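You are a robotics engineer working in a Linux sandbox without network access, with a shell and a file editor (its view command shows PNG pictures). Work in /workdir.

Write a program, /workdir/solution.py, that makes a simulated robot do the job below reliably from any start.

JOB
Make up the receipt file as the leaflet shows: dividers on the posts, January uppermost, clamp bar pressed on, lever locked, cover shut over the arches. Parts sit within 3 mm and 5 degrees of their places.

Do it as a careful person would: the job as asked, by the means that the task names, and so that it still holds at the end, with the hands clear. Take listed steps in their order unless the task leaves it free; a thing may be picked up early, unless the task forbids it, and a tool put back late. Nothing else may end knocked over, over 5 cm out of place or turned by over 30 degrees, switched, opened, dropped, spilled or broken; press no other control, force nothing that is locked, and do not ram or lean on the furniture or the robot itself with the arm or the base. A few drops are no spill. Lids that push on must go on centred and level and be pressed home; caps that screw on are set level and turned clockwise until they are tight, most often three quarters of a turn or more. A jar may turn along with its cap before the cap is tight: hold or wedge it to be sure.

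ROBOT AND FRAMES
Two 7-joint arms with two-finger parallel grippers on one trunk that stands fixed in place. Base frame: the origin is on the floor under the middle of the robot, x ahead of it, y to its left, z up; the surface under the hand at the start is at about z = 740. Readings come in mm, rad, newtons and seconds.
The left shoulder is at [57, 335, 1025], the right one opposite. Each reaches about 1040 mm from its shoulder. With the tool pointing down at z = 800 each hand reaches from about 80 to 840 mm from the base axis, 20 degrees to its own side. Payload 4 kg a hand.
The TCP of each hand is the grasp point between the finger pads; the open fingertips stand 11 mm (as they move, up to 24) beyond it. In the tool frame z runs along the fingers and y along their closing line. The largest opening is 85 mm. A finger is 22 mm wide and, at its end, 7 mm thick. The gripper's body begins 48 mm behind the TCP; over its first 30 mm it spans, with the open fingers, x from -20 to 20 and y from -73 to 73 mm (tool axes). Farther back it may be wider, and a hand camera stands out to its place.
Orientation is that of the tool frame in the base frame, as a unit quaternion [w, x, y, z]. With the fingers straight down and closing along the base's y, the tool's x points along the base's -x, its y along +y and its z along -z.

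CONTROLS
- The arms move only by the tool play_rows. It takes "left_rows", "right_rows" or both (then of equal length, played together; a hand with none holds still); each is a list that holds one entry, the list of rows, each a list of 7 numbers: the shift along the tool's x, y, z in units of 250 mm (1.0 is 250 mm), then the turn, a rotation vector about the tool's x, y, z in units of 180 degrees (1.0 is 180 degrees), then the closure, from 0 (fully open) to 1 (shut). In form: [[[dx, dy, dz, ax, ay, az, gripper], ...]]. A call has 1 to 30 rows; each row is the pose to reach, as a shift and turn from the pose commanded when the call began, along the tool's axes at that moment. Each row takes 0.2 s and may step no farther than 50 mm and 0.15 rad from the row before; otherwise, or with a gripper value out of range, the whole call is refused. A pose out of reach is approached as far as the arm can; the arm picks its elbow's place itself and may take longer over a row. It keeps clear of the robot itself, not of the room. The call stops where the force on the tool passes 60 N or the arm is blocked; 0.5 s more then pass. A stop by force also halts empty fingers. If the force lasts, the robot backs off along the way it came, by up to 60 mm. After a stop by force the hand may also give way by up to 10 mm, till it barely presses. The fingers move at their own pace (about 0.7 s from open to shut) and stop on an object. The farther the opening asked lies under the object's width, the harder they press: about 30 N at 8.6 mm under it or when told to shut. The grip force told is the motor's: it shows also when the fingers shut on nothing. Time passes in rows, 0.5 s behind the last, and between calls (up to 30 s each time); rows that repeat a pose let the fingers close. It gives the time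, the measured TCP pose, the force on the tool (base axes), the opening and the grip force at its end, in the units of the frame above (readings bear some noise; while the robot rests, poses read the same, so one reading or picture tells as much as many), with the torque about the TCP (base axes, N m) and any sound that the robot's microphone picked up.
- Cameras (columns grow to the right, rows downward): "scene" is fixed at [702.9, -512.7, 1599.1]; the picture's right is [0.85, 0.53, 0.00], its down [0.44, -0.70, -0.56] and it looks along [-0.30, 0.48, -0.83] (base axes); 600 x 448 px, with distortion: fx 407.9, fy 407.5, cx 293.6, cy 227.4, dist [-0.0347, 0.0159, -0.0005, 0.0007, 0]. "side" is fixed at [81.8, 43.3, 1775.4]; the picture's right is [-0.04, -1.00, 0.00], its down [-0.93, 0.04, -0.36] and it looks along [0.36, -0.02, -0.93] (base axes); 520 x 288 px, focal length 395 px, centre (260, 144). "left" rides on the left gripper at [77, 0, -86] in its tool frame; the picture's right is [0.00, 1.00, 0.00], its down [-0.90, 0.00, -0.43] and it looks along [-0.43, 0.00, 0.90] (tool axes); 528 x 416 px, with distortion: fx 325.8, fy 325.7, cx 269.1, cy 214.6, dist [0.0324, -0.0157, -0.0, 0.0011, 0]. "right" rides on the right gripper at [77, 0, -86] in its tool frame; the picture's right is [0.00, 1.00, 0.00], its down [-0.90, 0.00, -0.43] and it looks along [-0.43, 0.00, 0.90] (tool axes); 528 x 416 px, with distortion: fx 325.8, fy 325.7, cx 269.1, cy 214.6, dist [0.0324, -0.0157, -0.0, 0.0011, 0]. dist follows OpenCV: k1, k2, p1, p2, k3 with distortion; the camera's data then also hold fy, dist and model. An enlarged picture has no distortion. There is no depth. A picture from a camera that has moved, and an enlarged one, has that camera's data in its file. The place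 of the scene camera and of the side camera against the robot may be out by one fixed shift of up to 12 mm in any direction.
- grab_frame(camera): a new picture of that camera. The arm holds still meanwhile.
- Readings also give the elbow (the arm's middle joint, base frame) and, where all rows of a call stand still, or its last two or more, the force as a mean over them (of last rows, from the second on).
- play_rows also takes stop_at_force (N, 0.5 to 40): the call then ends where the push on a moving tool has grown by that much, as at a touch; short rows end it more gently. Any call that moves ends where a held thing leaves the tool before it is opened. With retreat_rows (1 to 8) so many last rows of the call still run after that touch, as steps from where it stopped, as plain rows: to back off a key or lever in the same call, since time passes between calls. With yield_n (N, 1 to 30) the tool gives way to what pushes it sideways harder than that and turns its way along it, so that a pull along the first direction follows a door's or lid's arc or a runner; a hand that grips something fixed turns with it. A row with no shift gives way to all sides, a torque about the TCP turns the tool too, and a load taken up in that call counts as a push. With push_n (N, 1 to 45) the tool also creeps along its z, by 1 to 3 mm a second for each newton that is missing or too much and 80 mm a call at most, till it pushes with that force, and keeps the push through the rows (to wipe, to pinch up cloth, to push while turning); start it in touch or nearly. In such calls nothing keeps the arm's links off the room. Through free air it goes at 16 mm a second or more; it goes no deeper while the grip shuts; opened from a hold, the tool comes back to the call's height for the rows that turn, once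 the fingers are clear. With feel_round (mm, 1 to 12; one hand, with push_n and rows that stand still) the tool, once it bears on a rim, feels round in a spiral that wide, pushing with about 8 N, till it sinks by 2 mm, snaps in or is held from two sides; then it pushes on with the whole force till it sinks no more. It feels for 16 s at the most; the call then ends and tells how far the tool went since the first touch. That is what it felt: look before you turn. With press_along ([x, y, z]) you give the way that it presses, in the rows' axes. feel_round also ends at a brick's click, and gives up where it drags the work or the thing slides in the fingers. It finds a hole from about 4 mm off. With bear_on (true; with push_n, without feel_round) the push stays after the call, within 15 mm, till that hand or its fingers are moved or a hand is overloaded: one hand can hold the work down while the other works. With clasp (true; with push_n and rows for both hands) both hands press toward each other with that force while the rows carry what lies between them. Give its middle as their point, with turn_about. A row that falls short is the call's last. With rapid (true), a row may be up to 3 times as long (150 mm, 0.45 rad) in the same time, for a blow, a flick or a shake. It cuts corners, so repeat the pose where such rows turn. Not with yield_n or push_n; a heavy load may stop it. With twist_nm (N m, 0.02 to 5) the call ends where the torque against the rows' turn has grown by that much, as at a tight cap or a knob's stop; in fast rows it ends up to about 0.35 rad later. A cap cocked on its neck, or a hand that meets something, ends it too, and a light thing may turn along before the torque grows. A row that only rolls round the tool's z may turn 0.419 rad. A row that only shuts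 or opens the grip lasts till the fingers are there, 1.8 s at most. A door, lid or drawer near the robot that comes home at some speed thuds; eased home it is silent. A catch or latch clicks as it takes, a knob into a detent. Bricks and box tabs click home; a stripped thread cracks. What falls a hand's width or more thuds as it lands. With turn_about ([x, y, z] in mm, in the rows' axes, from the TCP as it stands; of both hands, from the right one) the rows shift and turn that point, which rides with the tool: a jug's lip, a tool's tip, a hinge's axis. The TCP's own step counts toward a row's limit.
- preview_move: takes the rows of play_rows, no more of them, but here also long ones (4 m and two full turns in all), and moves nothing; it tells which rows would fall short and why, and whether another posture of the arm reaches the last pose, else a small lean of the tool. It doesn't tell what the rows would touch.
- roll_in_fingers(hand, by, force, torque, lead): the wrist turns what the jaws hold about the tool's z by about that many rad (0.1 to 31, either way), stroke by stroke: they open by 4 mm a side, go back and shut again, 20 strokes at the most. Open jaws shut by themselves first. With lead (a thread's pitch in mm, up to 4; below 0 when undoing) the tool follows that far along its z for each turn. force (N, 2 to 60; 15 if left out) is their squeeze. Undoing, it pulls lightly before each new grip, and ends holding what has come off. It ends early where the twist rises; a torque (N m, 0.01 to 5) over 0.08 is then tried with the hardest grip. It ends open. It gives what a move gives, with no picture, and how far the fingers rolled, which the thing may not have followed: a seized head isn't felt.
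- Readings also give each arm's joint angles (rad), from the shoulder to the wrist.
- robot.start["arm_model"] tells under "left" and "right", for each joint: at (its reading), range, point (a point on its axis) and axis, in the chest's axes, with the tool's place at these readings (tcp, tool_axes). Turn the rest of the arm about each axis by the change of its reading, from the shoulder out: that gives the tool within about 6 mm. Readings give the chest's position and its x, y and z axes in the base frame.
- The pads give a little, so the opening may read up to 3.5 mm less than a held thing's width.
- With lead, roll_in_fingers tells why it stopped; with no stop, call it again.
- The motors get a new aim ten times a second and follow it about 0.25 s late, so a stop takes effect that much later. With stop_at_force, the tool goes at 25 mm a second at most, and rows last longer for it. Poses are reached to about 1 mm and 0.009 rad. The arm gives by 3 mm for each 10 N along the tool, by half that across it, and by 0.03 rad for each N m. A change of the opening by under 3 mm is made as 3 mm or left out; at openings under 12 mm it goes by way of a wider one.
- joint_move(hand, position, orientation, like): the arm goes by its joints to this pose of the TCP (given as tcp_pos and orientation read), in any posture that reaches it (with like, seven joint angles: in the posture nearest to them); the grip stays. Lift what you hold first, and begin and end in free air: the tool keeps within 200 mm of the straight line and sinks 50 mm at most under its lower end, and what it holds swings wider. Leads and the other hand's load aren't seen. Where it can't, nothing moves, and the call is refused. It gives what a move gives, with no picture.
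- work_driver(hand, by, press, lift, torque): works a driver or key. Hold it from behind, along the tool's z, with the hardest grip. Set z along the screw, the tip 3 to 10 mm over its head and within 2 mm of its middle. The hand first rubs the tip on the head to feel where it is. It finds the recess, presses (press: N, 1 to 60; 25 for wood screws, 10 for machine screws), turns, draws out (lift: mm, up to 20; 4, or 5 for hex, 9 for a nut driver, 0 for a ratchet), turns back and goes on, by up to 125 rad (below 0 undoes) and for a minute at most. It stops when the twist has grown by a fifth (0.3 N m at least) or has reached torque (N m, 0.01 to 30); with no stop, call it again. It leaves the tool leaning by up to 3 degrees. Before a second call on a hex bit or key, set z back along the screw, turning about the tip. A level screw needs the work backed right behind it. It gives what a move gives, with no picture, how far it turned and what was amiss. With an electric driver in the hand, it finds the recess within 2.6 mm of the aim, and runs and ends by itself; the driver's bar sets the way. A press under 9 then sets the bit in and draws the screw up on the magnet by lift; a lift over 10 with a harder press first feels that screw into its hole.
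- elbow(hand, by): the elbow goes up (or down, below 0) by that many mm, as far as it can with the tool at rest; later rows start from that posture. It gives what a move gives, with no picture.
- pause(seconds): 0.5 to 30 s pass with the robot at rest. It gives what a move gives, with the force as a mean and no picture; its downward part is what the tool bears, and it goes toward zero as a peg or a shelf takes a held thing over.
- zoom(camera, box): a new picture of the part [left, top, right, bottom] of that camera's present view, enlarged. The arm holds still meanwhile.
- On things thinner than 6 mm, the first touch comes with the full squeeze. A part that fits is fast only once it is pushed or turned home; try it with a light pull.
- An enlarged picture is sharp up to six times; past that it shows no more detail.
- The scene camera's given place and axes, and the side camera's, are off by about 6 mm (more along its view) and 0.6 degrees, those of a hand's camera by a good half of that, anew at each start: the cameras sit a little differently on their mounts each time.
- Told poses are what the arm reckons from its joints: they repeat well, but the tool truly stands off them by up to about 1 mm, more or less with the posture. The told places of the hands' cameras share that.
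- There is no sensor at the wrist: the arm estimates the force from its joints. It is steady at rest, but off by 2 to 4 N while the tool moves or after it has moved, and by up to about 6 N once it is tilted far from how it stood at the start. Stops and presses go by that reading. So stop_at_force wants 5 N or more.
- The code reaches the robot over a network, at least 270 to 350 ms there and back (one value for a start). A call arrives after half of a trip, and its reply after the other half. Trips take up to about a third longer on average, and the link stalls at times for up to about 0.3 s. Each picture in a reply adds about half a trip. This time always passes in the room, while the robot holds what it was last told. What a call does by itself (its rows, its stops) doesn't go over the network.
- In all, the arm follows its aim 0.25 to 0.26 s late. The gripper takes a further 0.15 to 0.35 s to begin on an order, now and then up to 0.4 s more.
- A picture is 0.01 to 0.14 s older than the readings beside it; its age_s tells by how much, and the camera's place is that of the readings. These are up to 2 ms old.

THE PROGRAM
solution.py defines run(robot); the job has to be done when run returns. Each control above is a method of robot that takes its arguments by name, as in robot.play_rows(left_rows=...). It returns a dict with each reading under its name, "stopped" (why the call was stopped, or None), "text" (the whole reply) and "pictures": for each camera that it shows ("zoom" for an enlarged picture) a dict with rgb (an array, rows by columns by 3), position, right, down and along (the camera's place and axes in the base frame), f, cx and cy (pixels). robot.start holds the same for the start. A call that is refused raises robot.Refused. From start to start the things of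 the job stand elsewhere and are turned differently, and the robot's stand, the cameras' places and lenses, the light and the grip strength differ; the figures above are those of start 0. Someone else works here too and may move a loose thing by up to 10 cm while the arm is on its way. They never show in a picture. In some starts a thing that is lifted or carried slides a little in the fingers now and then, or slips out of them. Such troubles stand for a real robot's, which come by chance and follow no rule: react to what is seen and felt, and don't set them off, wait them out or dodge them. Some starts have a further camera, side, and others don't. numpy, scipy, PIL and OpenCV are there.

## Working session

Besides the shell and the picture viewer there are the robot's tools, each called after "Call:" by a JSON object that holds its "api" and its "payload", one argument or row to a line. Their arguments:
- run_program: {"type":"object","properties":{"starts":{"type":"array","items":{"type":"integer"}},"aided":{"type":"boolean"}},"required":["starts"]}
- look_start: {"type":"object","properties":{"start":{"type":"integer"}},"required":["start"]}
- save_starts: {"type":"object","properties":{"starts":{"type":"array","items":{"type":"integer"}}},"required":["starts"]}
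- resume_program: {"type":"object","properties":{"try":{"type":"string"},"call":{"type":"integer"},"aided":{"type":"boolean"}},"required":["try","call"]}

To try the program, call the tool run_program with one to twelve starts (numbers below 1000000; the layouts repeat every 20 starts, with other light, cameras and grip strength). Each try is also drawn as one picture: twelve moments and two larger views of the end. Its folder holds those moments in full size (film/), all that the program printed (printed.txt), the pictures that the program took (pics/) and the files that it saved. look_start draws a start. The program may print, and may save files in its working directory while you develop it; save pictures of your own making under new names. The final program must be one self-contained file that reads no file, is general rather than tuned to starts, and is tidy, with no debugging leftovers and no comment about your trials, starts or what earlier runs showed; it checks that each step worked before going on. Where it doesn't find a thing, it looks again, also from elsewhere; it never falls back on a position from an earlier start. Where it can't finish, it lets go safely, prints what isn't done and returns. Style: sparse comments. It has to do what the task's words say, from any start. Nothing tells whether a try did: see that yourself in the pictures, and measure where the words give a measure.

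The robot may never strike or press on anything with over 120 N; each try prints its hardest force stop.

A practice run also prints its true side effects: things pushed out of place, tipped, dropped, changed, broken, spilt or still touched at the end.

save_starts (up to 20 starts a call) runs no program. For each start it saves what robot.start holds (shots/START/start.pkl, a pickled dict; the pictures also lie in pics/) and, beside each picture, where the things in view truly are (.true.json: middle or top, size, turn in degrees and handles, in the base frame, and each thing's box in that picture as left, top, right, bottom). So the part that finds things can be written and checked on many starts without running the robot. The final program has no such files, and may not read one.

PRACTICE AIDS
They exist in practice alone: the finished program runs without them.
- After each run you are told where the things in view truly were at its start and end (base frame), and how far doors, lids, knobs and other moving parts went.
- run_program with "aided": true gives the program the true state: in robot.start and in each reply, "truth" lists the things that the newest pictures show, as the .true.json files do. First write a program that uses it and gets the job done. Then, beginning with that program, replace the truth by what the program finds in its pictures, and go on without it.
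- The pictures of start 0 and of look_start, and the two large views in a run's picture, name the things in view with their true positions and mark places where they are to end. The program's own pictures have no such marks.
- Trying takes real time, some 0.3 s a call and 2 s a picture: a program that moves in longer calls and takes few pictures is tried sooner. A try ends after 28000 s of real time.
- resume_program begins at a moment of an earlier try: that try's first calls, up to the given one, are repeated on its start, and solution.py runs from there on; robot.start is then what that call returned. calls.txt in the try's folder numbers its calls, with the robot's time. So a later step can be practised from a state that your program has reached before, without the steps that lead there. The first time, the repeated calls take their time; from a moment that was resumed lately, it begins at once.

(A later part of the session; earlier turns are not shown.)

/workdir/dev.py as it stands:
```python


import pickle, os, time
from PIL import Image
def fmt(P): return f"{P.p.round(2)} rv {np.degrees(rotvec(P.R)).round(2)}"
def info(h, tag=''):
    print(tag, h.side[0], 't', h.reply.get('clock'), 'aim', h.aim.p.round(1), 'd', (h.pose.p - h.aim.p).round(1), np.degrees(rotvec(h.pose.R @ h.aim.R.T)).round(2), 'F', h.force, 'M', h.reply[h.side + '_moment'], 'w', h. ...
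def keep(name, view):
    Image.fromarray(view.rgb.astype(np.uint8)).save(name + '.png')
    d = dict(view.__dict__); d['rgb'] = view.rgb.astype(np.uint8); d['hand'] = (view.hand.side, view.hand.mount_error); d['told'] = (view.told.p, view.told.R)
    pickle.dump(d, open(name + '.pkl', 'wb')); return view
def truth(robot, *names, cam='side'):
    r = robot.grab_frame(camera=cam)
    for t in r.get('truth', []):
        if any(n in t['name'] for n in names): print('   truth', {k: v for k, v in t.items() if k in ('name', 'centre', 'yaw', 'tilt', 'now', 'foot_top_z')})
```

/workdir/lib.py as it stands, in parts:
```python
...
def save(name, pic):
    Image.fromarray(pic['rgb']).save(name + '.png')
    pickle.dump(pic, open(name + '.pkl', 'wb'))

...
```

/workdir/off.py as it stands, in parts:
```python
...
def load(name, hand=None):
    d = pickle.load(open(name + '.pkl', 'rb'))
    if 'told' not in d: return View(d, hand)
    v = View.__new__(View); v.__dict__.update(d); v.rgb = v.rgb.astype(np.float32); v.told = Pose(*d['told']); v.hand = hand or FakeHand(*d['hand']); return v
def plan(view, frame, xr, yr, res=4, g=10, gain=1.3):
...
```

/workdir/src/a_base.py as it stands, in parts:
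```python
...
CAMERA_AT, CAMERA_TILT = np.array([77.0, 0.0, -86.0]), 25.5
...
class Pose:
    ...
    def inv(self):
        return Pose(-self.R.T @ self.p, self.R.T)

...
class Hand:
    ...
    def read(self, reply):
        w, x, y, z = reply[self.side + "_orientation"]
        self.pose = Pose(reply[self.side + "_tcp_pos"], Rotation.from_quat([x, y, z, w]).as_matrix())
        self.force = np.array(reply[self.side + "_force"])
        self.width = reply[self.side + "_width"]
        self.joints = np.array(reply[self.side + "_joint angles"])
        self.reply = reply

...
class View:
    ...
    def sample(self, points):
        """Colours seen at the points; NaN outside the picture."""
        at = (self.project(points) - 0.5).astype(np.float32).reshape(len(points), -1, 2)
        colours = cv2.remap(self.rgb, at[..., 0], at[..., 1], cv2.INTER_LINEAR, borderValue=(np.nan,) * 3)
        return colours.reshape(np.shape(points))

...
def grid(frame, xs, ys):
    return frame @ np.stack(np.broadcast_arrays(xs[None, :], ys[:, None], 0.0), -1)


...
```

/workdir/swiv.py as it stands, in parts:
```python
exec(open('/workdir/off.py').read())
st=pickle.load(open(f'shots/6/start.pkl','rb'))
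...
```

Call:
{"api": "run_program", "payload": {
  "starts": [23,24,28,35,36,21,25,27,30,37,38,39],
  "aided": true
}}

```text
start 23: the program ran to its end; ended at 40 s after 28 calls; force stops 0; side effects: none; picture: runs/014_start23/film.png
truly, at the start (base frame, mm): purple divider middle [535.0, 180.0, 822.0], turned -90.0 degrees; blue divider middle [601.0, 90.0, 822.0], turned -90.0 degrees; green divider middle [557.0, 150.0, 822.0], turned -90.0 degrees; pink divider middle [623.0, 60.0, 822.0], turned -90.0 degrees; orange divider middle [513.0, 210.0, 822.0], turned -90.0 degrees; yellow divider middle [579.0, 120.0, 822.0], turned -90.0 degrees; clamp bar middle [559.0, -194.0, 765.0], turned 143.0 degrees; receipt file lever middle [383.0, -56.0, 812.0], turned to 68.0 degrees (shut 0.0, open 68.0); receipt file arches middle [382.0, -27.0, 787.0], turned to 24.0 degrees (shut 0.0, open 25.0); receipt file middle [382.0, -157.0, 774.0], turned -90.0 degrees; filing board middle [465.0, 20.0, 758.0], turned -90.0 degrees; receipt file front board middle [382.0, 198.0, 749.0], turned to -0.0 degrees (shut 101.0, open 0.0); receipt file leaflet middle [778.0, -244.0, 873.0], turned -92.0 degrees; receipt file spine middle [386.0, 20.0, 749.0], turned to 0.0 degrees (shut 90.0, open 0.0); receipt file upper eyelet spring middle [384.0, 94.0, 750.0], slid to 0.0 (shut 0.0, open 2.0); receipt file lower eyelet spring middle [380.0, 94.0, 750.0], slid to -0.0 (shut 0.0, open 2.0)
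truly, at the end (base frame, mm): purple divider middle [535.0, 180.0, 822.0], turned -90.0 degrees; blue divider middle [601.0, 90.0, 822.0], turned -90.0 degrees; green divider middle [557.0, 150.0, 822.0], turned -90.0 degrees; pink divider middle [623.0, 60.0, 822.0], turned -90.0 degrees; orange divider middle [513.0, 210.0, 822.0], turned -90.0 degrees; yellow divider middle [579.0, 120.0, 822.0], turned -90.0 degrees; clamp bar middle [559.0, -194.0, 765.0], turned 143.0 degrees; receipt file middle [382.0, -157.0, 774.0], turned -90.0 degrees; receipt file lever middle [383.0, -56.0, 812.0], turned to 68.0 degrees (shut 0.0, open 68.0); receipt file arches middle [382.0, -27.0, 787.0], turned to 24.0 degrees (shut 0.0, open 25.0); receipt file leaflet middle [778.0, -244.0, 873.0], turned -92.0 degrees; receipt file spine middle [386.0, 20.0, 749.0], turned to 0.0 degrees (shut 90.0, open 0.0); filing board middle [465.0, 20.0, 758.0], turned -90.0 degrees; receipt file front board middle [382.0, 198.0, 749.0], turned to -0.0 degrees (shut 101.0, open 0.0)
truly, parts that move: receipt file lever turns from 0 (shut) to 68 (open) degrees: 68 at the start, 68 to 68 on the way, 68 at the end; receipt file arches turns from 0 (shut) to 25 (open) degrees: 24 at the start, 24 to 24 on the way, 24 at the end; receipt file front board turns from 101 (shut) to 0 (open) degrees: -0 at the start, -0 to -0 on the way, -0 at the end; receipt file spine turns from 90 (shut) to 0 (open) degrees: 0 at the start, 0 to 0 on the way, 0 at the end; receipt file upper eyelet spring slides from 0 (shut) to 2 (open) mm: 0 at the start, 0 to 0 on the way, 0 at the end; receipt file lower eyelet spring slides from 0 (shut) to 2 (open) mm: -0 at the start, -0 to -0 on the way, -0 at the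 end
[382.88 -71.52 750.  ] rv [0.   0.   0.03] [ 1.22 -3.77 -0.12 -0.18  0.17  0.04] [ 5.64 -3.57  1.77 -0.08 -0.08  0.16]

start 24: the program ran to its end; ended at 41 s after 28 calls; force stops 0; side effects: none; picture: runs/014_start24/film.png
truly, at the start (base frame, mm): purple divider middle [585.0, 180.0, 822.0], turned -90.0 degrees; blue divider middle [651.0, 90.0, 822.0], turned -90.0 degrees; green divider middle [607.0, 150.0, 822.0], turned -90.0 degrees; pink divider middle [673.0, 60.0, 822.0], turned -90.0 degrees; orange divider middle [563.0, 210.0, 822.0], turned -90.0 degrees; yellow divider middle [629.0, 120.0, 822.0], turned -90.0 degrees; clamp bar middle [600.0, -224.0, 755.0], turned 110.0 degrees; receipt file lever middle [433.0, -56.0, 812.0], turned to 68.0 degrees (shut 0.0, open 68.0); receipt file front board middle [432.0, 198.0, 749.0], turned to -0.0 degrees (shut 101.0, open 0.0); receipt file middle [432.0, -157.0, 774.0], turned -90.0 degrees; receipt file arches middle [432.0, -27.0, 787.0], turned to 24.0 degrees (shut 0.0, open 25.0); receipt file lower eyelet spring middle [430.0, 94.0, 750.0], slid to -0.0 (shut 0.0, open 2.0); filing board middle [515.0, 20.0, 758.0], turned -90.0 degrees; receipt file spine middle [436.0, 20.0, 749.0], turned to 0.0 degrees (shut 90.0, open 0.0)
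truly, at the end (base frame, mm): purple divider middle [585.0, 180.0, 822.0], turned -90.0 degrees; blue divider middle [651.0, 90.0, 822.0], turned -90.0 degrees; green divider middle [607.0, 150.0, 822.0], turned -90.0 degrees; pink divider middle [673.0, 60.0, 822.0], turned -90.0 degrees; orange divider middle [563.0, 210.0, 822.0], turned -90.0 degrees; yellow divider middle [629.0, 120.0, 822.0], turned -90.0 degrees; clamp bar middle [600.0, -224.0, 755.0], turned 110.0 degrees; receipt file middle [432.0, -157.0, 774.0], turned -90.0 degrees; receipt file lever middle [433.0, -56.0, 812.0], turned to 68.0 degrees (shut 0.0, open 68.0); receipt file arches middle [432.0, -27.0, 787.0], turned to 24.0 degrees (shut 0.0, open 25.0); receipt file leaflet middle [823.0, -222.0, 873.0], turned -91.0 degrees; receipt file spine middle [436.0, 20.0, 749.0], turned to 0.0 degrees (shut 90.0, open 0.0); filing board middle [515.0, 20.0, 758.0], turned -90.0 degrees; receipt file front board middle [432.0, 198.0, 749.0], turned to -0.0 degrees (shut 101.0, open 0.0)
truly, parts that move: receipt file lever turns from 0 (shut) to 68 (open) degrees: 68 at the start, 68 to 68 on the way, 68 at the end; receipt file front board turns from 101 (shut) to 0 (open) degrees: -0 at the start, -0 to -0 on the way, -0 at the end; receipt file arches turns from 0 (shut) to 25 (open) degrees: 24 at the start, 24 to 24 on the way, 24 at the end; receipt file lower eyelet spring slides from 0 (shut) to 2 (open) mm: -0 at the start, -0 to -0 on the way, -0 at the end; receipt file spine turns from 90 (shut) to 0 (open) degrees: 0 at the start, 0 to 0 on the way, 0 at the end
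[431.72 -72.14 750.  ] rv [ 0.    0.   -0.01] [-4.15  5.34  0.15 -0.14 -0.07  0.01] [ 2.23 -4.27  1.53 -0.07 -0.14 -0.13]

start 28: the program ran to its end; ended at 41 s after 28 calls; force stops 0; side effects: none; picture: runs/014_start28/film.png
truly, at the start (base frame, mm): purple divider middle [485.0, 130.0, 822.0], turned -90.0 degrees; blue divider middle [551.0, 40.0, 822.0], turned -90.0 degrees; green divider middle [507.0, 100.0, 822.0], turned -90.0 degrees; pink divider middle [573.0, 10.0, 822.0], turned -90.0 degrees; orange divider middle [463.0, 160.0, 822.0], turned -90.0 degrees; yellow divider middle [529.0, 70.0, 822.0], turned -90.0 degrees; clamp bar middle [545.0, -175.0, 764.0], turned 163.0 degrees; receipt file lever middle [333.0, -106.0, 812.0], turned to 68.0 degrees (shut 0.0, open 68.0); receipt file leaflet middle [730.0, -281.0, 873.0], turned -88.0 degrees; receipt file front board middle [332.0, 148.0, 749.0], turned to -0.0 degrees (shut 101.0, open 0.0); receipt file middle [332.0, -207.0, 774.0], turned -90.0 degrees; receipt file arches middle [332.0, -77.0, 787.0], turned to 24.0 degrees (shut 0.0, open 25.0); filing board middle [415.0, -30.0, 758.0], turned -90.0 degrees; receipt file spine middle [336.0, -30.0, 749.0], turned to 0.0 degrees (shut 90.0, open 0.0)
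truly, at the end (base frame, mm): purple divider middle [485.0, 130.0, 822.0], turned -90.0 degrees; blue divider middle [551.0, 40.0, 822.0], turned -90.0 degrees; green divider middle [507.0, 100.0, 822.0], turned -90.0 degrees; pink divider middle [573.0, 10.0, 822.0], turned -90.0 degrees; orange divider middle [463.0, 160.0, 822.0], turned -90.0 degrees; yellow divider middle [529.0, 70.0, 822.0], turned -90.0 degrees; clamp bar middle [545.0, -175.0, 764.0], turned 163.0 degrees; receipt file middle [332.0, -207.0, 774.0], turned -90.0 degrees; receipt file leaflet middle [730.0, -281.0, 873.0], turned -88.0 degrees; receipt file lever middle [333.0, -106.0, 812.0], turned to 68.0 degrees (shut 0.0, open 68.0); receipt file arches middle [332.0, -77.0, 787.0], turned to 24.0 degrees (shut 0.0, open 25.0); filing board middle [415.0, -30.0, 758.0], turned -90.0 degrees; receipt file spine middle [336.0, -30.0, 749.0], turned to 0.0 degrees (shut 90.0, open 0.0); receipt file front board middle [332.0, 148.0, 749.0], turned to -0.0 degrees (shut 101.0, open 0.0)
truly, parts that move: receipt file lever turns from 0 (shut) to 68 (open) degrees: 68 at the start, 68 to 68 on the way, 68 at the end; receipt file front board turns from 101 (shut) to 0 (open) degrees: -0 at the start, -0 to -0 on the way, -0 at the end; receipt file arches turns from 0 (shut) to 25 (open) degrees: 24 at the start, 24 to 24 on the way, 24 at the end; receipt file spine turns from 90 (shut) to 0 (open) degrees: 0 at the start, 0 to 0 on the way, 0 at the end; receipt file lower eyelet spring slides from 0 (shut) to 2 (open) mm: -0 at the start, -0 to -0 on the way, -0 at the end
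[ 331.89 -121.19  750.  ] rv [0.   0.   0.02] [ 1.66 -0.82 -3.05 -0.06 -0.13  0.25] [-3.65  1.87 -3.24 -0.08  0.38 -0.06]

start 35: the program ran to its end; ended at 34 s after 22 calls; force stops 0; side effects: none; picture: runs/014_start35/film.png
truly, at the start (base frame, mm): purple divider middle [535.0, 130.0, 822.0], turned -90.0 degrees; blue divider middle [601.0, 40.0, 822.0], turned -90.0 degrees; green divider middle [557.0, 100.0, 822.0], turned -90.0 degrees; pink divider middle [623.0, 10.0, 822.0], turned -90.0 degrees; orange divider middle [513.0, 160.0, 822.0], turned -90.0 degrees; yellow divider middle [579.0, 70.0, 822.0], turned -90.0 degrees; clamp bar middle [474.0, 58.0, 759.0], turned -14.0 degrees; receipt file lever middle [383.0, -106.0, 812.0], turned to 68.0 degrees (shut 0.0, open 68.0); receipt file arches middle [382.0, -77.0, 787.0], turned to 24.0 degrees (shut 0.0, open 25.0); receipt file middle [382.0, -207.0, 774.0], turned -90.0 degrees; receipt file spine middle [386.0, -30.0, 749.0], turned to 0.0 degrees (shut 90.0, open 0.0); receipt file front board middle [382.0, 148.0, 749.0], turned to -0.0 degrees (shut 101.0, open 0.0); filing board middle [465.0, -30.0, 758.0], turned -90.0 degrees; receipt file upper eyelet spring middle [384.0, 45.0, 750.0], slid to 0.0 (shut 0.0, open 2.0); receipt file lower eyelet spring middle [380.0, 45.0, 750.0], slid to -0.0 (shut 0.0, open 2.0); receipt file leaflet middle [774.0, -280.0, 873.0], turned -91.0 degrees
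truly, at the end (base frame, mm): purple divider middle [535.0, 130.0, 822.0], turned -90.0 degrees; blue divider middle [601.0, 40.0, 822.0], turned -90.0 degrees; green divider middle [557.0, 100.0, 822.0], turned -90.0 degrees; pink divider middle [623.0, 10.0, 822.0], turned -90.0 degrees; orange divider middle [513.0, 160.0, 822.0], turned -90.0 degrees; yellow divider middle [579.0, 70.0, 822.0], turned -90.0 degrees; clamp bar middle [474.0, 58.0, 759.0], turned -14.0 degrees; receipt file lever middle [383.0, -106.0, 812.0], turned to 68.0 degrees (shut 0.0, open 68.0); receipt file arches middle [382.0, -77.0, 787.0], turned to 24.0 degrees (shut 0.0, open 25.0); receipt file spine middle [386.0, -30.0, 749.0], turned to 0.0 degrees (shut 90.0, open 0.0); receipt file middle [382.0, -207.0, 774.0], turned -90.0 degrees; receipt file leaflet middle [774.0, -280.0, 873.0], turned -91.0 degrees; receipt file lower eyelet spring middle [380.0, 45.0, 750.0], slid to -0.0 (shut 0.0, open 2.0); receipt file upper eyelet spring middle [384.0, 45.0, 750.0], slid to 0.0 (shut 0.0, open 2.0); filing board middle [465.0, -30.0, 758.0], turned -90.0 degrees; receipt file front board middle [382.0, 148.0, 749.0], turned to -0.0 degrees (shut 101.0, open 0.0)
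truly, parts that move: receipt file lever turns from 0 (shut) to 68 (open) degrees: 68 at the start, 68 to 68 on the way, 68 at the end; receipt file arches turns from 0 (shut) to 25 (open) degrees: 24 at the start, 24 to 24 on the way, 24 at the end; receipt file spine turns from 90 (shut) to 0 (open) degrees: 0 at the start, 0 to 0 on the way, 0 at the end; receipt file front board turns from 101 (shut) to 0 (open) degrees: -0 at the start, -0 to -0 on the way, -0 at the end; receipt file upper eyelet spring slides from 0 (shut) to 2 (open) mm: 0 at the start, 0 to 0 on the way, 0 at the end; receipt file lower eyelet spring slides from 0 (shut) to 2 (open) mm: -0 at the start, -0 to -0 on the way, -0 at the end
[ 382.8  -121.54  750.  ] rv [ 0.    0.   -0.03] [-1.3  -0.03 -2.4  -0.12 -0.08 -0.12] [-0.17  3.02  0.08 -0.06  0.14  0.49]

start 36: the program ran to its end; ended at 44 s after 28 calls; force stops 0; side effects: none; picture: runs/014_start36/film.png
truly, at the start (base frame, mm): purple divider middle [585.0, 180.0, 822.0], turned -90.0 degrees; blue divider middle [651.0, 90.0, 822.0], turned -90.0 degrees; green divider middle [607.0, 150.0, 822.0], turned -90.0 degrees; pink divider middle [673.0, 60.0, 822.0], turned -90.0 degrees; orange divider middle [563.0, 210.0, 822.0], turned -90.0 degrees; yellow divider middle [629.0, 120.0, 822.0], turned -90.0 degrees; clamp bar middle [626.0, -81.0, 763.0], turned 4.0 degrees; receipt file lever middle [433.0, -56.0, 812.0], turned to 68.0 degrees (shut 0.0, open 68.0); receipt file arches middle [432.0, -27.0, 787.0], turned to 24.0 degrees (shut 0.0, open 25.0); receipt file middle [432.0, -157.0, 774.0], turned -90.0 degrees; receipt file spine middle [436.0, 20.0, 749.0], turned to 0.0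 degrees (shut 90.0, open 0.0); filing board middle [515.0, 20.0, 758.0], turned -90.0 degrees; receipt file front board middle [432.0, 198.0, 749.0], turned to -0.0 degrees (shut 101.0, open 0.0); receipt file lower eyelet spring middle [430.0, 94.0, 750.0], slid to -0.0 (shut 0.0, open 2.0)
truly, at the end (base frame, mm): purple divider middle [585.0, 180.0, 822.0], turned -90.0 degrees; blue divider middle [651.0, 90.0, 822.0], turned -90.0 degrees; green divider middle [607.0, 150.0, 822.0], turned -90.0 degrees; pink divider middle [673.0, 60.0, 822.0], turned -90.0 degrees; orange divider middle [563.0, 210.0, 822.0], turned -90.0 degrees; yellow divider middle [629.0, 120.0, 822.0], turned -90.0 degrees; clamp bar middle [626.0, -81.0, 763.0], turned 4.0 degrees; receipt file middle [432.0, -157.0, 774.0], turned -90.0 degrees; receipt file lever middle [433.0, -56.0, 812.0], turned to 68.0 degrees (shut 0.0, open 68.0); receipt file arches middle [432.0, -27.0, 787.0], turned to 24.0 degrees (shut 0.0, open 25.0); filing board middle [515.0, 20.0, 758.0], turned -90.0 degrees; receipt file leaflet middle [819.0, -237.0, 873.0], turned -91.0 degrees; receipt file spine middle [436.0, 20.0, 749.0], turned to 0.0 degrees (shut 90.0, open 0.0); receipt file front board middle [432.0, 198.0, 749.0], turned to -0.0 degrees (shut 101.0, open 0.0)
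truly, parts that move: receipt file lever turns from 0 (shut) to 68 (open) degrees: 68 at the start, 68 to 68 on the way, 68 at the end; receipt file arches turns from 0 (shut) to 25 (open) degrees: 24 at the start, 24 to 24 on the way, 24 at the end; receipt file spine turns from 90 (shut) to 0 (open) degrees: 0 at the start, 0 to 0 on the way, 0 at the end; receipt file front board turns from 101 (shut) to 0 (open) degrees: -0 at the start, -0 to -0 on the way, -0 at the end; receipt file lower eyelet spring slides from 0 (shut) to 2 (open) mm: -0 at the start, -0 to -0 on the way, -0 at the end
[432.09 -71.32 750.  ] rv [ 0.    0.   -0.02] [-2.58  2.01  3.59  0.04  0.16  0.23] [-1.71 -2.09  8.43  0.02 -0.15  0.24]

start 21: the program ran to its end; ended at 43 s after 28 calls; force stops 0; side effects: none; picture: runs/014_start21/film.png
truly, at the start (base frame, mm): purple divider middle [535.0, 180.0, 822.0], turned -90.0 degrees; blue divider middle [601.0, 90.0, 822.0], turned -90.0 degrees; green divider middle [557.0, 150.0, 822.0], turned -90.0 degrees; pink divider middle [623.0, 60.0, 822.0], turned -90.0 degrees; orange divider middle [513.0, 210.0, 822.0], turned -90.0 degrees; yellow divider middle [579.0, 120.0, 822.0], turned -90.0 degrees; clamp bar middle [583.0, -220.0, 756.0], turned -36.0 degrees; receipt file lever middle [383.0, -56.0, 812.0], turned to 68.0 degrees (shut 0.0, open 68.0); receipt file arches middle [382.0, -27.0, 787.0], turned to 24.0 degrees (shut 0.0, open 25.0); receipt file middle [382.0, -157.0, 774.0], turned -90.0 degrees; receipt file front board middle [382.0, 198.0, 749.0], turned to -0.0 degrees (shut 101.0, open 0.0); receipt file spine middle [386.0, 20.0, 749.0], turned to 0.0 degrees (shut 90.0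, open 0.0); filing board middle [465.0, 20.0, 758.0], turned -90.0 degrees; receipt file upper eyelet spring middle [384.0, 94.0, 750.0], slid to 0.0 (shut 0.0, open 2.0); receipt file lower eyelet spring middle [380.0, 94.0, 750.0], slid to -0.0 (shut 0.0, open 2.0); receipt file leaflet middle [771.0, -262.0, 873.0], turned -92.0 degrees
truly, at the end (base frame, mm): purple divider middle [535.0, 180.0, 822.0], turned -90.0 degrees; blue divider middle [601.0, 90.0, 822.0], turned -90.0 degrees; green divider middle [557.0, 150.0, 822.0], turned -90.0 degrees; pink divider middle [623.0, 60.0, 822.0], turned -90.0 degrees; orange divider middle [513.0, 210.0, 822.0], turned -90.0 degrees; yellow divider middle [579.0, 120.0, 822.0], turned -90.0 degrees; clamp bar middle [583.0, -220.0, 756.0], turned -36.0 degrees; receipt file leaflet middle [771.0, -262.0, 873.0], turned -92.0 degrees; receipt file lever middle [383.0, -56.0, 812.0], turned to 68.0 degrees (shut 0.0, open 68.0); receipt file middle [382.0, -157.0, 774.0], turned -90.0 degrees; receipt file arches middle [382.0, -27.0, 787.0], turned to 24.0 degrees (shut 0.0, open 25.0); receipt file spine middle [386.0, 20.0, 749.0], turned to 0.0 degrees (shut 90.0, open 0.0); receipt file lower eyelet spring middle [380.0, 94.0, 750.0], slid to -0.0 (shut 0.0, open 2.0); filing board middle [465.0, 20.0, 758.0], turned -90.0 degrees; receipt file front board middle [382.0, 198.0, 749.0], turned to -0.0 degrees (shut 101.0, open 0.0)
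truly, parts that move: receipt file lever turns from 0 (shut) to 68 (open) degrees: 68 at the start, 68 to 68 on the way, 68 at the end; receipt file arches turns from 0 (shut) to 25 (open) degrees: 24 at the start, 24 to 24 on the way, 24 at the end; receipt file front board turns from 101 (shut) to 0 (open) degrees: -0 at the start, -0 to -0 on the way, -0 at the end; receipt file spine turns from 90 (shut) to 0 (open) degrees: 0 at the start, 0 to 0 on the way, 0 at the end; receipt file upper eyelet spring slides from 0 (shut) to 2 (open) mm: 0 at the start, 0 to 0 on the way, 0 at the end; receipt file lower eyelet spring slides from 0 (shut) to 2 (open) mm: -0 at the start, -0 to -0 on the way, -0 at the end
[382.45 -71.97 750.  ] rv [ 0.    0.   -0.07] [-0.05  2.46  3.96 -0.16 -0.44  0.12] [ 0.65 -0.46  1.34  0.05  0.06 -0.09]

start 25: the program ran to its end; ended at 41 s after 28 calls; force stops 0; side effects: none; picture: runs/014_start25/film.png
truly, at the start (base frame, mm): purple divider middle [535.0, 80.0, 822.0], turned -90.0 degrees; blue divider middle [601.0, -10.0, 822.0], turned -90.0 degrees; green divider middle [557.0, 50.0, 822.0], turned -90.0 degrees; pink divider middle [623.0, -40.0, 822.0], turned -90.0 degrees; orange divider middle [513.0, 110.0, 822.0], turned -90.0 degrees; yellow divider middle [579.0, 20.0, 822.0], turned -90.0 degrees; clamp bar middle [585.0, -273.0, 766.0], turned 177.0 degrees; receipt file lever middle [383.0, -156.0, 812.0], turned to 68.0 degrees (shut 0.0, open 68.0); receipt file middle [382.0, -257.0, 774.0], turned -90.0 degrees; receipt file front board middle [382.0, 98.0, 749.0], turned to -0.0 degrees (shut 101.0, open 0.0); receipt file arches middle [382.0, -127.0, 787.0], turned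 to 24.0 degrees (shut 0.0, open 25.0); receipt file upper eyelet spring middle [384.0, -6.0, 750.0], slid to 0.0 (shut 0.0, open 2.0); receipt file lower eyelet spring middle [380.0, -6.0, 750.0], slid to -0.0 (shut 0.0, open 2.0); receipt file spine middle [386.0, -80.0, 749.0], turned to 0.0 degrees (shut 90.0, open 0.0); filing board middle [465.0, -80.0, 758.0], turned -90.0 degrees; receipt file leaflet middle [780.0, -344.0, 873.0], turned -91.0 degrees
truly, at the end (base frame, mm): purple divider middle [535.0, 80.0, 822.0], turned -90.0 degrees; blue divider middle [601.0, -10.0, 822.0], turned -90.0 degrees; green divider middle [557.0, 50.0, 822.0], turned -90.0 degrees; pink divider middle [623.0, -40.0, 822.0], turned -90.0 degrees; orange divider middle [513.0, 110.0, 822.0], turned -90.0 degrees; yellow divider middle [579.0, 20.0, 822.0], turned -90.0 degrees; clamp bar middle [585.0, -273.0, 766.0], turned 177.0 degrees; receipt file middle [382.0, -257.0, 774.0], turned -90.0 degrees; receipt file lever middle [383.0, -156.0, 812.0], turned to 68.0 degrees (shut 0.0, open 68.0); receipt file leaflet middle [780.0, -344.0, 873.0], turned -91.0 degrees; receipt file arches middle [382.0, -127.0, 787.0], turned to 24.0 degrees (shut 0.0, open 25.0); receipt file spine middle [386.0, -80.0, 749.0], turned to 0.0 degrees (shut 90.0, open 0.0); filing board middle [465.0, -80.0, 758.0], turned -90.0 degrees; receipt file front board middle [382.0, 98.0, 749.0], turned to -0.0 degrees (shut 101.0, open 0.0)
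truly, parts that move: receipt file lever turns from 0 (shut) to 68 (open) degrees: 68 at the start, 68 to 68 on the way, 68 at the end; receipt file front board turns from 101 (shut) to 0 (open) degrees: -0 at the start, -0 to -0 on the way, -0 at the end; receipt file arches turns from 0 (shut) to 25 (open) degrees: 24 at the start, 24 to 24 on the way, 24 at the end; receipt file upper eyelet spring slides from 0 (shut) to 2 (open) mm: 0 at the start, 0 to 0 on the way, 0 at the end; receipt file lower eyelet spring slides from 0 (shut) to 2 (open) mm: -0 at the start, -0 to -0 on the way, -0 at the end; receipt file spine turns from 90 (shut) to 0 (open) degrees: 0 at the start, 0 to 0 on the way, 0 at the end
[ 381.99 -171.57  750.  ] rv [ 0.    0.   -0.04] [-0.63  2.61  2.07  0.12 -0.51 -0.19] [-0.5  -0.49  3.42 -0.49  0.22 -0.27]

start 27: the program ran to its end; ended at 41 s after 28 calls; force stops 0; side effects: none; picture: runs/014_start27/film.png
truly, at the start (base frame, mm): purple divider middle [585.0, 180.0, 822.0], turned -90.0 degrees; blue divider middle [651.0, 90.0, 822.0], turned -90.0 degrees; green divider middle [607.0, 150.0, 822.0], turned -90.0 degrees; pink divider middle [673.0, 60.0, 822.0], turned -90.0 degrees; orange divider middle [563.0, 210.0, 822.0], turned -90.0 degrees; yellow divider middle [629.0, 120.0, 822.0], turned -90.0 degrees; clamp bar middle [635.0, -100.0, 756.0], turned 76.0 degrees; receipt file front board middle [432.0, 198.0, 749.0], turned to -0.0 degrees (shut 101.0, open 0.0); receipt file upper eyelet spring middle [434.0, 94.0, 750.0], slid to 0.0 (shut 0.0, open 2.0); receipt file lower eyelet spring middle [430.0, 94.0, 750.0], slid to -0.0 (shut 0.0, open 2.0); receipt file lever middle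 [433.0, -56.0, 812.0], turned to 68.0 degrees (shut 0.0, open 68.0); receipt file middle [432.0, -157.0, 774.0], turned -90.0 degrees; filing board middle [515.0, 20.0, 758.0], turned -90.0 degrees; receipt file spine middle [436.0, 20.0, 749.0], turned to 0.0 degrees (shut 90.0, open 0.0); receipt file arches middle [432.0, -27.0, 787.0], turned to 24.0 degrees (shut 0.0, open 25.0); receipt file leaflet middle [827.0, -257.0, 873.0], turned -88.0 degrees
truly, at the end (base frame, mm): purple divider middle [585.0, 180.0, 822.0], turned -90.0 degrees; blue divider middle [651.0, 90.0, 822.0], turned -90.0 degrees; green divider middle [607.0, 150.0, 822.0], turned -90.0 degrees; pink divider middle [673.0, 60.0, 822.0], turned -90.0 degrees; orange divider middle [563.0, 210.0, 822.0], turned -90.0 degrees; yellow divider middle [629.0, 120.0, 822.0], turned -90.0 degrees; clamp bar middle [635.0, -100.0, 756.0], turned 76.0 degrees; receipt file middle [432.0, -157.0, 774.0], turned -90.0 degrees; receipt file lever middle [433.0, -56.0, 812.0], turned to 68.0 degrees (shut 0.0, open 68.0); receipt file arches middle [432.0, -27.0, 787.0], turned to 24.0 degrees (shut 0.0, open 25.0); receipt file leaflet middle [827.0, -257.0, 873.0], turned -88.0 degrees; filing board middle [515.0, 20.0, 758.0], turned -90.0 degrees; receipt file spine middle [436.0, 20.0, 749.0], turned to 0.0 degrees (shut 90.0, open 0.0); receipt file front board middle [432.0, 198.0, 749.0], turned to -0.0 degrees (shut 101.0, open 0.0)
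truly, parts that move: receipt file front board turns from 101 (shut) to 0 (open) degrees: -0 at the start, -0 to -0 on the way, -0 at the end; receipt file upper eyelet spring slides from 0 (shut) to 2 (open) mm: 0 at the start, 0 to 0 on the way, 0 at the end; receipt file lower eyelet spring slides from 0 (shut) to 2 (open) mm: -0 at the start, -0 to -0 on the way, -0 at the end; receipt file lever turns from 0 (shut) to 68 (open) degrees: 68 at the start, 68 to 68 on the way, 68 at the end; receipt file spine turns from 90 (shut) to 0 (open) degrees: 0 at the start, 0 to 0 on the way, 0 at the end; receipt file arches turns from 0 (shut) to 25 (open) degrees: 24 at the start, 24 to 24 on the way, 24 at the end
[432.03 -70.85 750.  ] rv [0.   0.   0.09] [ 3.13 -0.56 -6.39 -0.16  0.3   0.06] [ 9.96 -2.29  3.76 -0.14 -0.75 -0.18]

start 30: the program ran to its end; ended at 40 s after 28 calls; force stops 0; side effects: none; picture: runs/014_start30/film.png
truly, at the start (base frame, mm): purple divider middle [485.0, 80.0, 822.0], turned -90.0 degrees; blue divider middle [551.0, -10.0, 822.0], turned -90.0 degrees; green divider middle [507.0, 50.0, 822.0], turned -90.0 degrees; pink divider middle [573.0, -40.0, 822.0], turned -90.0 degrees; orange divider middle [463.0, 110.0, 822.0], turned -90.0 degrees; yellow divider middle [529.0, 20.0, 822.0], turned -90.0 degrees; clamp bar middle [554.0, -246.0, 762.0], turned -123.0 degrees; receipt file lever middle [333.0, -156.0, 812.0], turned to 68.0 degrees (shut 0.0, open 68.0); receipt file middle [332.0, -257.0, 774.0], turned -90.0 degrees; receipt file arches middle [332.0, -127.0, 787.0], turned to 24.0 degrees (shut 0.0, open 25.0); receipt file leaflet middle [728.0, -308.0, 873.0], turned -89.0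 degrees; filing board middle [415.0, -80.0, 758.0], turned -90.0 degrees; receipt file front board middle [332.0, 98.0, 749.0], turned to -0.0 degrees (shut 101.0, open 0.0); receipt file spine middle [336.0, -80.0, 749.0], turned to 0.0 degrees (shut 90.0, open 0.0)
truly, at the end (base frame, mm): purple divider middle [485.0, 80.0, 822.0], turned -90.0 degrees; blue divider middle [551.0, -10.0, 822.0], turned -90.0 degrees; green divider middle [507.0, 50.0, 822.0], turned -90.0 degrees; pink divider middle [573.0, -40.0, 822.0], turned -90.0 degrees; orange divider middle [463.0, 110.0, 822.0], turned -90.0 degrees; yellow divider middle [529.0, 20.0, 822.0], turned -90.0 degrees; clamp bar middle [554.0, -246.0, 762.0], turned -123.0 degrees; receipt file leaflet middle [728.0, -308.0, 873.0], turned -89.0 degrees; receipt file middle [332.0, -257.0, 774.0], turned -90.0 degrees; receipt file lever middle [333.0, -156.0, 812.0], turned to 68.0 degrees (shut 0.0, open 68.0); receipt file arches middle [332.0, -127.0, 787.0], turned to 24.0 degrees (shut 0.0, open 25.0); filing board middle [415.0, -80.0, 758.0], turned -90.0 degrees; receipt file spine middle [336.0, -80.0, 749.0], turned to 0.0 degrees (shut 90.0, open 0.0); receipt file front board middle [332.0, 98.0, 749.0], turned to -0.0 degrees (shut 101.0, open 0.0)
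truly, parts that move: receipt file lever turns from 0 (shut) to 68 (open) degrees: 68 at the start, 68 to 68 on the way, 68 at the end; receipt file arches turns from 0 (shut) to 25 (open) degrees: 24 at the start, 24 to 24 on the way, 24 at the end; receipt file front board turns from 101 (shut) to 0 (open) degrees: -0 at the start, -0 to -0 on the way, -0 at the end; receipt file spine turns from 90 (shut) to 0 (open) degrees: 0 at the start, 0 to 0 on the way, 0 at the end; receipt file lower eyelet spring slides from 0 (shut) to 2 (open) mm: -0 at the start, -0 to -0 on the way, -0 at the end
[ 331.87 -169.91  750.  ] rv [0.   0.   0.03] [ 2.13  0.56  4.79  0.29 -0.06 -0.15] [ 4.22 -6.62  4.01 -0.82 -0.25  0.1 ]

start 37: the program ran to its end; ended at 39 s after 28 calls; force stops 0; side effects: none; picture: runs/014_start37/film.png
truly, at the start (base frame, mm): purple divider middle [585.0, 130.0, 822.0], turned -90.0 degrees; blue divider middle [651.0, 40.0, 822.0], turned -90.0 degrees; green divider middle [607.0, 100.0, 822.0], turned -90.0 degrees; pink divider middle [673.0, 10.0, 822.0], turned -90.0 degrees; orange divider middle [563.0, 160.0, 822.0], turned -90.0 degrees; yellow divider middle [629.0, 70.0, 822.0], turned -90.0 degrees; clamp bar middle [648.0, -213.0, 756.0], turned -82.0 degrees; receipt file lever middle [433.0, -106.0, 812.0], turned to 68.0 degrees (shut 0.0, open 68.0); receipt file arches middle [432.0, -77.0, 787.0], turned to 24.0 degrees (shut 0.0, open 25.0); receipt file front board middle [432.0, 148.0, 749.0], turned to -0.0 degrees (shut 101.0, open 0.0); receipt file middle [432.0, -207.0, 774.0], turned -90.0 degrees; filing board middle [515.0, -30.0, 758.0], turned -90.0 degrees; receipt file spine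 middle [436.0, -30.0, 749.0], turned to 0.0 degrees (shut 90.0, open 0.0); receipt file upper eyelet spring middle [434.0, 45.0, 750.0], slid to 0.0 (shut 0.0, open 2.0); receipt file lower eyelet spring middle [430.0, 45.0, 750.0], slid to -0.0 (shut 0.0, open 2.0); receipt file leaflet middle [825.0, -270.0, 873.0], turned -90.0 degrees
truly, at the end (base frame, mm): purple divider middle [585.0, 130.0, 822.0], turned -90.0 degrees; blue divider middle [651.0, 40.0, 822.0], turned -90.0 degrees; green divider middle [607.0, 100.0, 822.0], turned -90.0 degrees; pink divider middle [673.0, 10.0, 822.0], turned -90.0 degrees; orange divider middle [563.0, 160.0, 822.0], turned -90.0 degrees; yellow divider middle [629.0, 70.0, 822.0], turned -90.0 degrees; clamp bar middle [648.0, -213.0, 756.0], turned -82.0 degrees; receipt file leaflet middle [825.0, -270.0, 873.0], turned -90.0 degrees; receipt file middle [432.0, -207.0, 774.0], turned -90.0 degrees; receipt file lever middle [433.0, -106.0, 812.0], turned to 68.0 degrees (shut 0.0, open 68.0); receipt file arches middle [432.0, -77.0, 787.0], turned to 24.0 degrees (shut 0.0, open 25.0); receipt file spine middle [436.0, -30.0, 749.0], turned to 0.0 degrees (shut 90.0, open 0.0); filing board middle [515.0, -30.0, 758.0], turned -90.0 degrees; receipt file lower eyelet spring middle [430.0, 45.0, 750.0], slid to -0.0 (shut 0.0, open 2.0); receipt file front board middle [432.0, 148.0, 749.0], turned to -0.0 degrees (shut 101.0, open 0.0)
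truly, parts that move: receipt file lever turns from 0 (shut) to 68 (open) degrees: 68 at the start, 68 to 68 on the way, 68 at the end; receipt file arches turns from 0 (shut) to 25 (open) degrees: 24 at the start, 24 to 24 on the way, 24 at the end; receipt file front board turns from 101 (shut) to 0 (open) degrees: -0 at the start, -0 to -0 on the way, -0 at the end; receipt file spine turns from 90 (shut) to 0 (open) degrees: 0 at the start, 0 to 0 on the way, 0 at the end; receipt file upper eyelet spring slides from 0 (shut) to 2 (open) mm: 0 at the start, 0 to 0 on the way, 0 at the end; receipt file lower eyelet spring slides from 0 (shut) to 2 (open) mm: -0 at the start, -0 to -0 on the way, -0 at the end
[ 431.23 -120.96  750.  ] rv [0.   0.   0.04] [ 0.37 -3.34 -1.41 -0.01  0.06 -0.12] [-4.73  2.99 -1.45  0.02  0.04 -0.04]

start 38: the program ran to its end; ended at 42 s after 28 calls; force stops 0; side effects: none; picture: runs/014_start38/film.png
truly, at the start (base frame, mm): purple divider middle [535.0, 180.0, 822.0], turned -90.0 degrees; blue divider middle [601.0, 90.0, 822.0], turned -90.0 degrees; green divider middle [557.0, 150.0, 822.0], turned -90.0 degrees; pink divider middle [623.0, 60.0, 822.0], turned -90.0 degrees; orange divider middle [513.0, 210.0, 822.0], turned -90.0 degrees; yellow divider middle [579.0, 120.0, 822.0], turned -90.0 degrees; clamp bar middle [552.0, -197.0, 764.0], turned -120.0 degrees; receipt file lever middle [383.0, -56.0, 812.0], turned to 68.0 degrees (shut 0.0, open 68.0); receipt file arches middle [382.0, -27.0, 787.0], turned to 24.0 degrees (shut 0.0, open 25.0); receipt file front board middle [382.0, 198.0, 749.0], turned to -0.0 degrees (shut 101.0, open 0.0); receipt file middle [382.0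, -157.0, 774.0], turned -90.0 degrees; receipt file upper eyelet spring middle [384.0, 94.0, 750.0], slid to 0.0 (shut 0.0, open 2.0); receipt file spine middle [386.0, 20.0, 749.0], turned to 0.0 degrees (shut 90.0, open 0.0); receipt file lower eyelet spring middle [380.0, 94.0, 750.0], slid to -0.0 (shut 0.0, open 2.0); filing board middle [465.0, 20.0, 758.0], turned -90.0 degrees; receipt file leaflet middle [775.0, -255.0, 873.0], turned -91.0 degrees
truly, at the end (base frame, mm): purple divider middle [535.0, 180.0, 822.0], turned -90.0 degrees; blue divider middle [601.0, 90.0, 822.0], turned -90.0 degrees; green divider middle [557.0, 150.0, 822.0], turned -90.0 degrees; pink divider middle [623.0, 60.0, 822.0], turned -90.0 degrees; orange divider middle [513.0, 210.0, 822.0], turned -90.0 degrees; yellow divider middle [579.0, 120.0, 822.0], turned -90.0 degrees; clamp bar middle [552.0, -197.0, 764.0], turned -120.0 degrees; receipt file middle [382.0, -157.0, 774.0], turned -90.0 degrees; receipt file lever middle [383.0, -56.0, 812.0], turned to 68.0 degrees (shut 0.0, open 68.0); receipt file arches middle [382.0, -27.0, 787.0], turned to 24.0 degrees (shut 0.0, open 25.0); receipt file leaflet middle [775.0, -255.0, 873.0], turned -91.0 degrees; receipt file spine middle [386.0, 20.0, 749.0], turned to 0.0 degrees (shut 90.0, open 0.0); filing board middle [465.0, 20.0, 758.0], turned -90.0 degrees; receipt file front board middle [382.0, 198.0, 749.0], turned to -0.0 degrees (shut 101.0, open 0.0)
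truly, parts that move: receipt file lever turns from 0 (shut) to 68 (open) degrees: 68 at the start, 68 to 68 on the way, 68 at the end; receipt file arches turns from 0 (shut) to 25 (open) degrees: 24 at the start, 24 to 24 on the way, 24 at the end; receipt file front board turns from 101 (shut) to 0 (open) degrees: -0 at the start, -0 to -0 on the way, -0 at the end; receipt file upper eyelet spring slides from 0 (shut) to 2 (open) mm: 0 at the start, 0 to 0 on the way, 0 at the end; receipt file spine turns from 90 (shut) to 0 (open) degrees: 0 at the start, 0 to 0 on the way, 0 at the end; receipt file lower eyelet spring slides from 0 (shut) to 2 (open) mm: -0 at the start, -0 to -0 on the way, -0 at the end
[383.96 -71.69 750.  ] rv [ 0.    0.   -0.05] [-2.54 -1.84  1.84 -0.02  0.28  0.27] [0.86 3.1  1.15 0.13 0.03 0.13]

start 39: the program ran to its end; ended at 41 s after 28 calls; force stops 0; side effects: none; picture: runs/014_start39/film.png
truly, at the start (base frame, mm): purple divider middle [485.0, 180.0, 822.0], turned -90.0 degrees; blue divider middle [551.0, 90.0, 822.0], turned -90.0 degrees; green divider middle [507.0, 150.0, 822.0], turned -90.0 degrees; pink divider middle [573.0, 60.0, 822.0], turned -90.0 degrees; orange divider middle [463.0, 210.0, 822.0], turned -90.0 degrees; yellow divider middle [529.0, 120.0, 822.0], turned -90.0 degrees; clamp bar middle [517.0, -203.0, 764.0], turned 35.0 degrees; receipt file lever middle [333.0, -56.0, 812.0], turned to 68.0 degrees (shut 0.0, open 68.0); receipt file arches middle [332.0, -27.0, 787.0], turned to 24.0 degrees (shut 0.0, open 25.0); receipt file middle [332.0, -157.0, 774.0], turned -90.0 degrees; receipt file front board middle [332.0, 198.0, 749.0], turned to -0.0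 degrees (shut 101.0, open 0.0); filing board middle [415.0, 20.0, 758.0], turned -90.0 degrees; receipt file leaflet middle [720.0, -233.0, 873.0], turned -88.0 degrees; receipt file spine middle [336.0, 20.0, 749.0], turned to 0.0 degrees (shut 90.0, open 0.0); receipt file upper eyelet spring middle [334.0, 95.0, 750.0], slid to 0.0 (shut 0.0, open 2.0)
truly, at the end (base frame, mm): purple divider middle [485.0, 180.0, 822.0], turned -90.0 degrees; blue divider middle [551.0, 90.0, 822.0], turned -90.0 degrees; green divider middle [507.0, 150.0, 822.0], turned -90.0 degrees; pink divider middle [573.0, 60.0, 822.0], turned -90.0 degrees; orange divider middle [463.0, 210.0, 822.0], turned -90.0 degrees; yellow divider middle [529.0, 120.0, 822.0], turned -90.0 degrees; clamp bar middle [517.0, -203.0, 764.0], turned 35.0 degrees; receipt file middle [332.0, -157.0, 774.0], turned -90.0 degrees; receipt file lever middle [333.0, -56.0, 812.0], turned to 68.0 degrees (shut 0.0, open 68.0); receipt file leaflet middle [720.0, -233.0, 873.0], turned -88.0 degrees; receipt file arches middle [332.0, -27.0, 787.0], turned to 24.0 degrees (shut 0.0, open 25.0); receipt file spine middle [336.0, 20.0, 749.0], turned to 0.0 degrees (shut 90.0, open 0.0); filing board middle [415.0, 20.0, 758.0], turned -90.0 degrees; receipt file front board middle [332.0, 198.0, 749.0], turned to -0.0 degrees (shut 101.0, open 0.0)
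truly, parts that move: receipt file lever turns from 0 (shut) to 68 (open) degrees: 68 at the start, 68 to 68 on the way, 68 at the end; receipt file arches turns from 0 (shut) to 25 (open) degrees: 24 at the start, 24 to 24 on the way, 24 at the end; receipt file front board turns from 101 (shut) to 0 (open) degrees: -0 at the start, -0 to -0 on the way, -0 at the end; receipt file spine turns from 90 (shut) to 0 (open) degrees: 0 at the start, 0 to 0 on the way, 0 at the end; receipt file upper eyelet spring slides from 0 (shut) to 2 (open) mm: 0 at the start, 0 to 0 on the way, 0 at the end; receipt file lower eyelet spring slides from 0 (shut) to 2 (open) mm: -0 at the start, -0 to -0 on the way, -0 at the end
[332.9  -70.15 750.  ] rv [ 0.    0.   -0.07] [-3.29 -1.99 -4.26 -0.33 -0.   -0.19] [ 0.45 -0.29  6.04  0.34  0.57  0.25]
```

```bash
cd /workdir
cat > tmp/a.py <<'E'
exec(open('/workdir/off.py').read())
SL=['orange', 'purple', 'green', 'yellow', 'blue', 'pink']
rows=[]
for name in ('purple','yellow','orange'):
    ims=[]
    for d in sorted(glob.glob('runs/014_start*')):
        p,R,_,_=pickle.load(open(d+'/cal.pk','rb')); F=Pose(p,R); k=SL.index(name)
        D=F@Pose([129+22*k,393-30*k,146])
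        v=load(f'{d}/{name}_look')
        im=np.nan_to_num(v.sample(grid(D,np.arange(-16,16,.25),np.arange(30,-215,-.6))))
        im=(255*(im/255)**.75).astype(np.uint8); im[:,0]=255; im[50,::4]=255; im[::8,64]=255
        ims.append(im)
    rows.append(np.hstack(ims))
Image.fromarray(np.vstack(rows)).save('tmp/m.png')
E
python tmp/a.py
```

```text
(no output)
```

View /workdir/tmp/m.png

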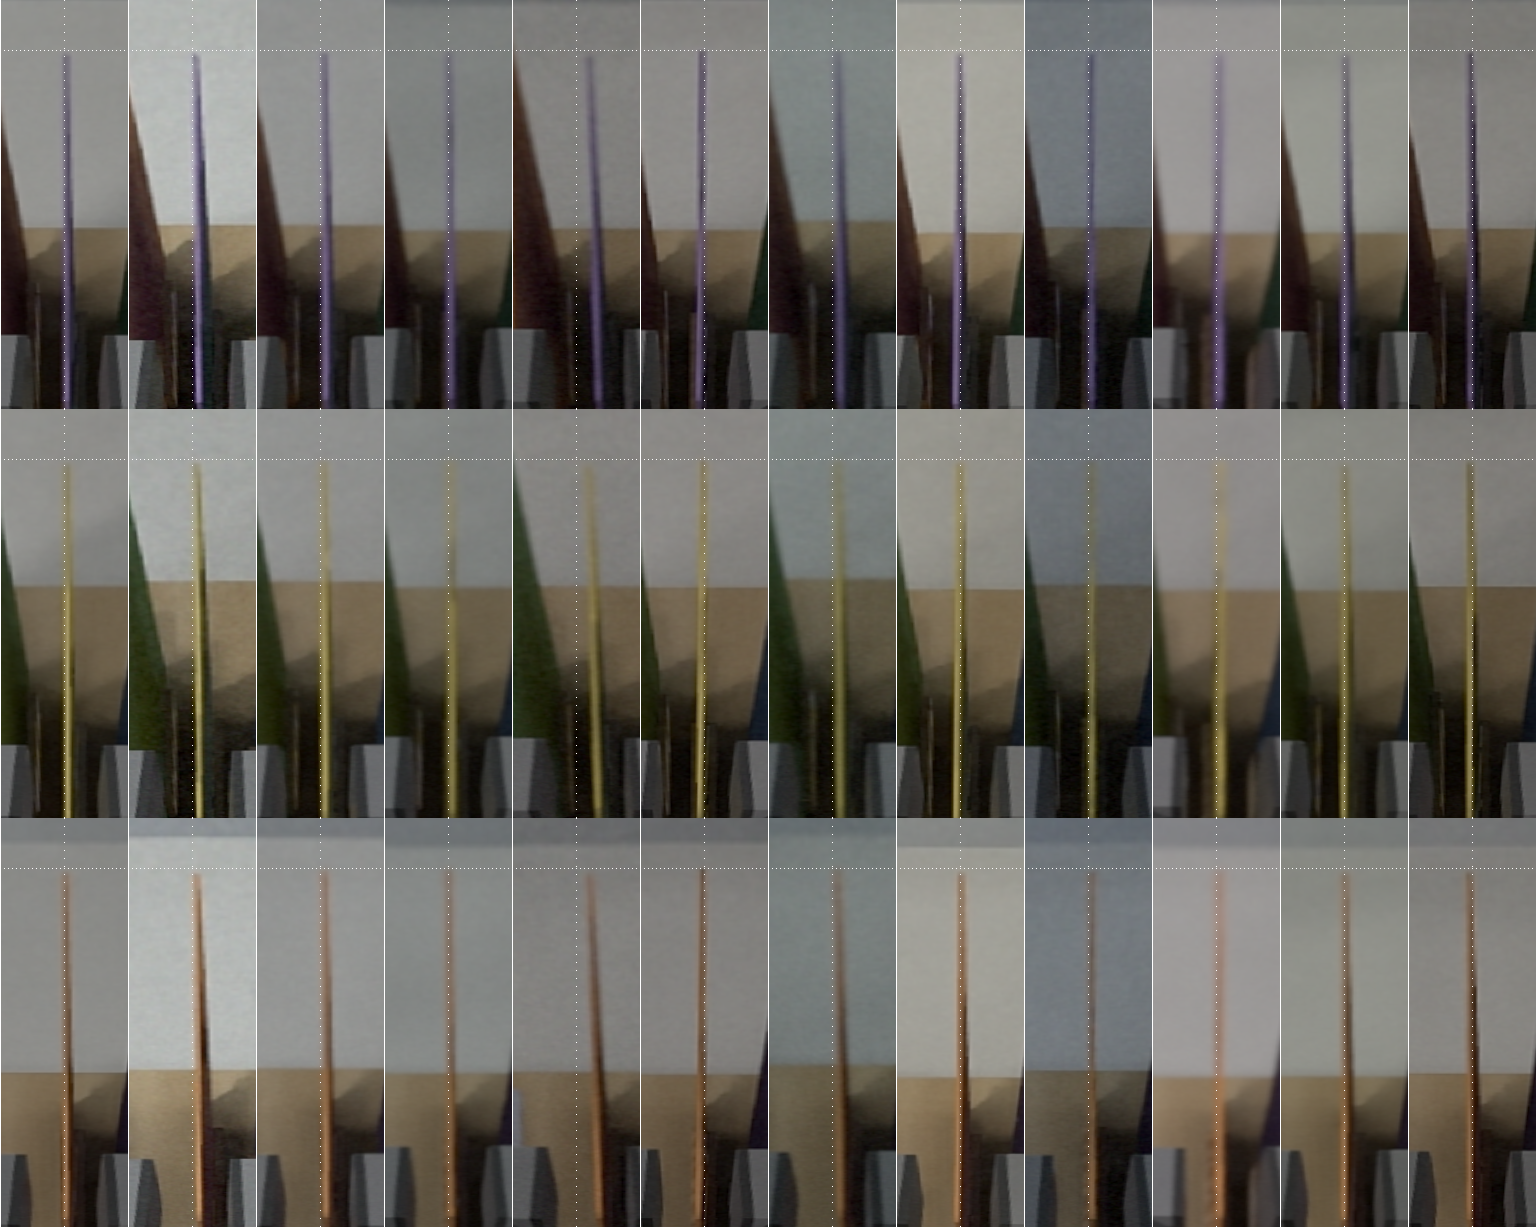

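```bash
cd /workdir; cat > tmp/a.py <<'E'
exec(open('/workdir/off.py').read())
def tool_of(v):
    c=Pose(CAMERA_AT,np.column_stack([Y,[-np.cos(np.radians(25.5)),0,-np.sin(np.radians(25.5))],[-np.sin(np.radians(25.5)),0,np.cos(np.radians(25.5))]]))
    return v.told@c.inv()
rows=[]
for d in sorted(glob.glob('runs/014_start*'))[:12:2]:
    ims=[]
    for n in ('r_over','l_top','purple_look'):
        v=load(f'{d}/{n}'); v.hand.mount_error=np.zeros(6)
        P=tool_of(v)@Pose([11,0,0],np.column_stack([Y,Z,X]))
        ims.append(plan(v,P,(-65,65) if n[0]!='p' else (-35,35),(-30,30),res=4,gain=1.8))
    rows.append(np.hstack(ims))
Image.fromarray(np.vstack(rows)).save('tmp/m.png')
E
python tmp/a.py
```

```text
(no output)
```

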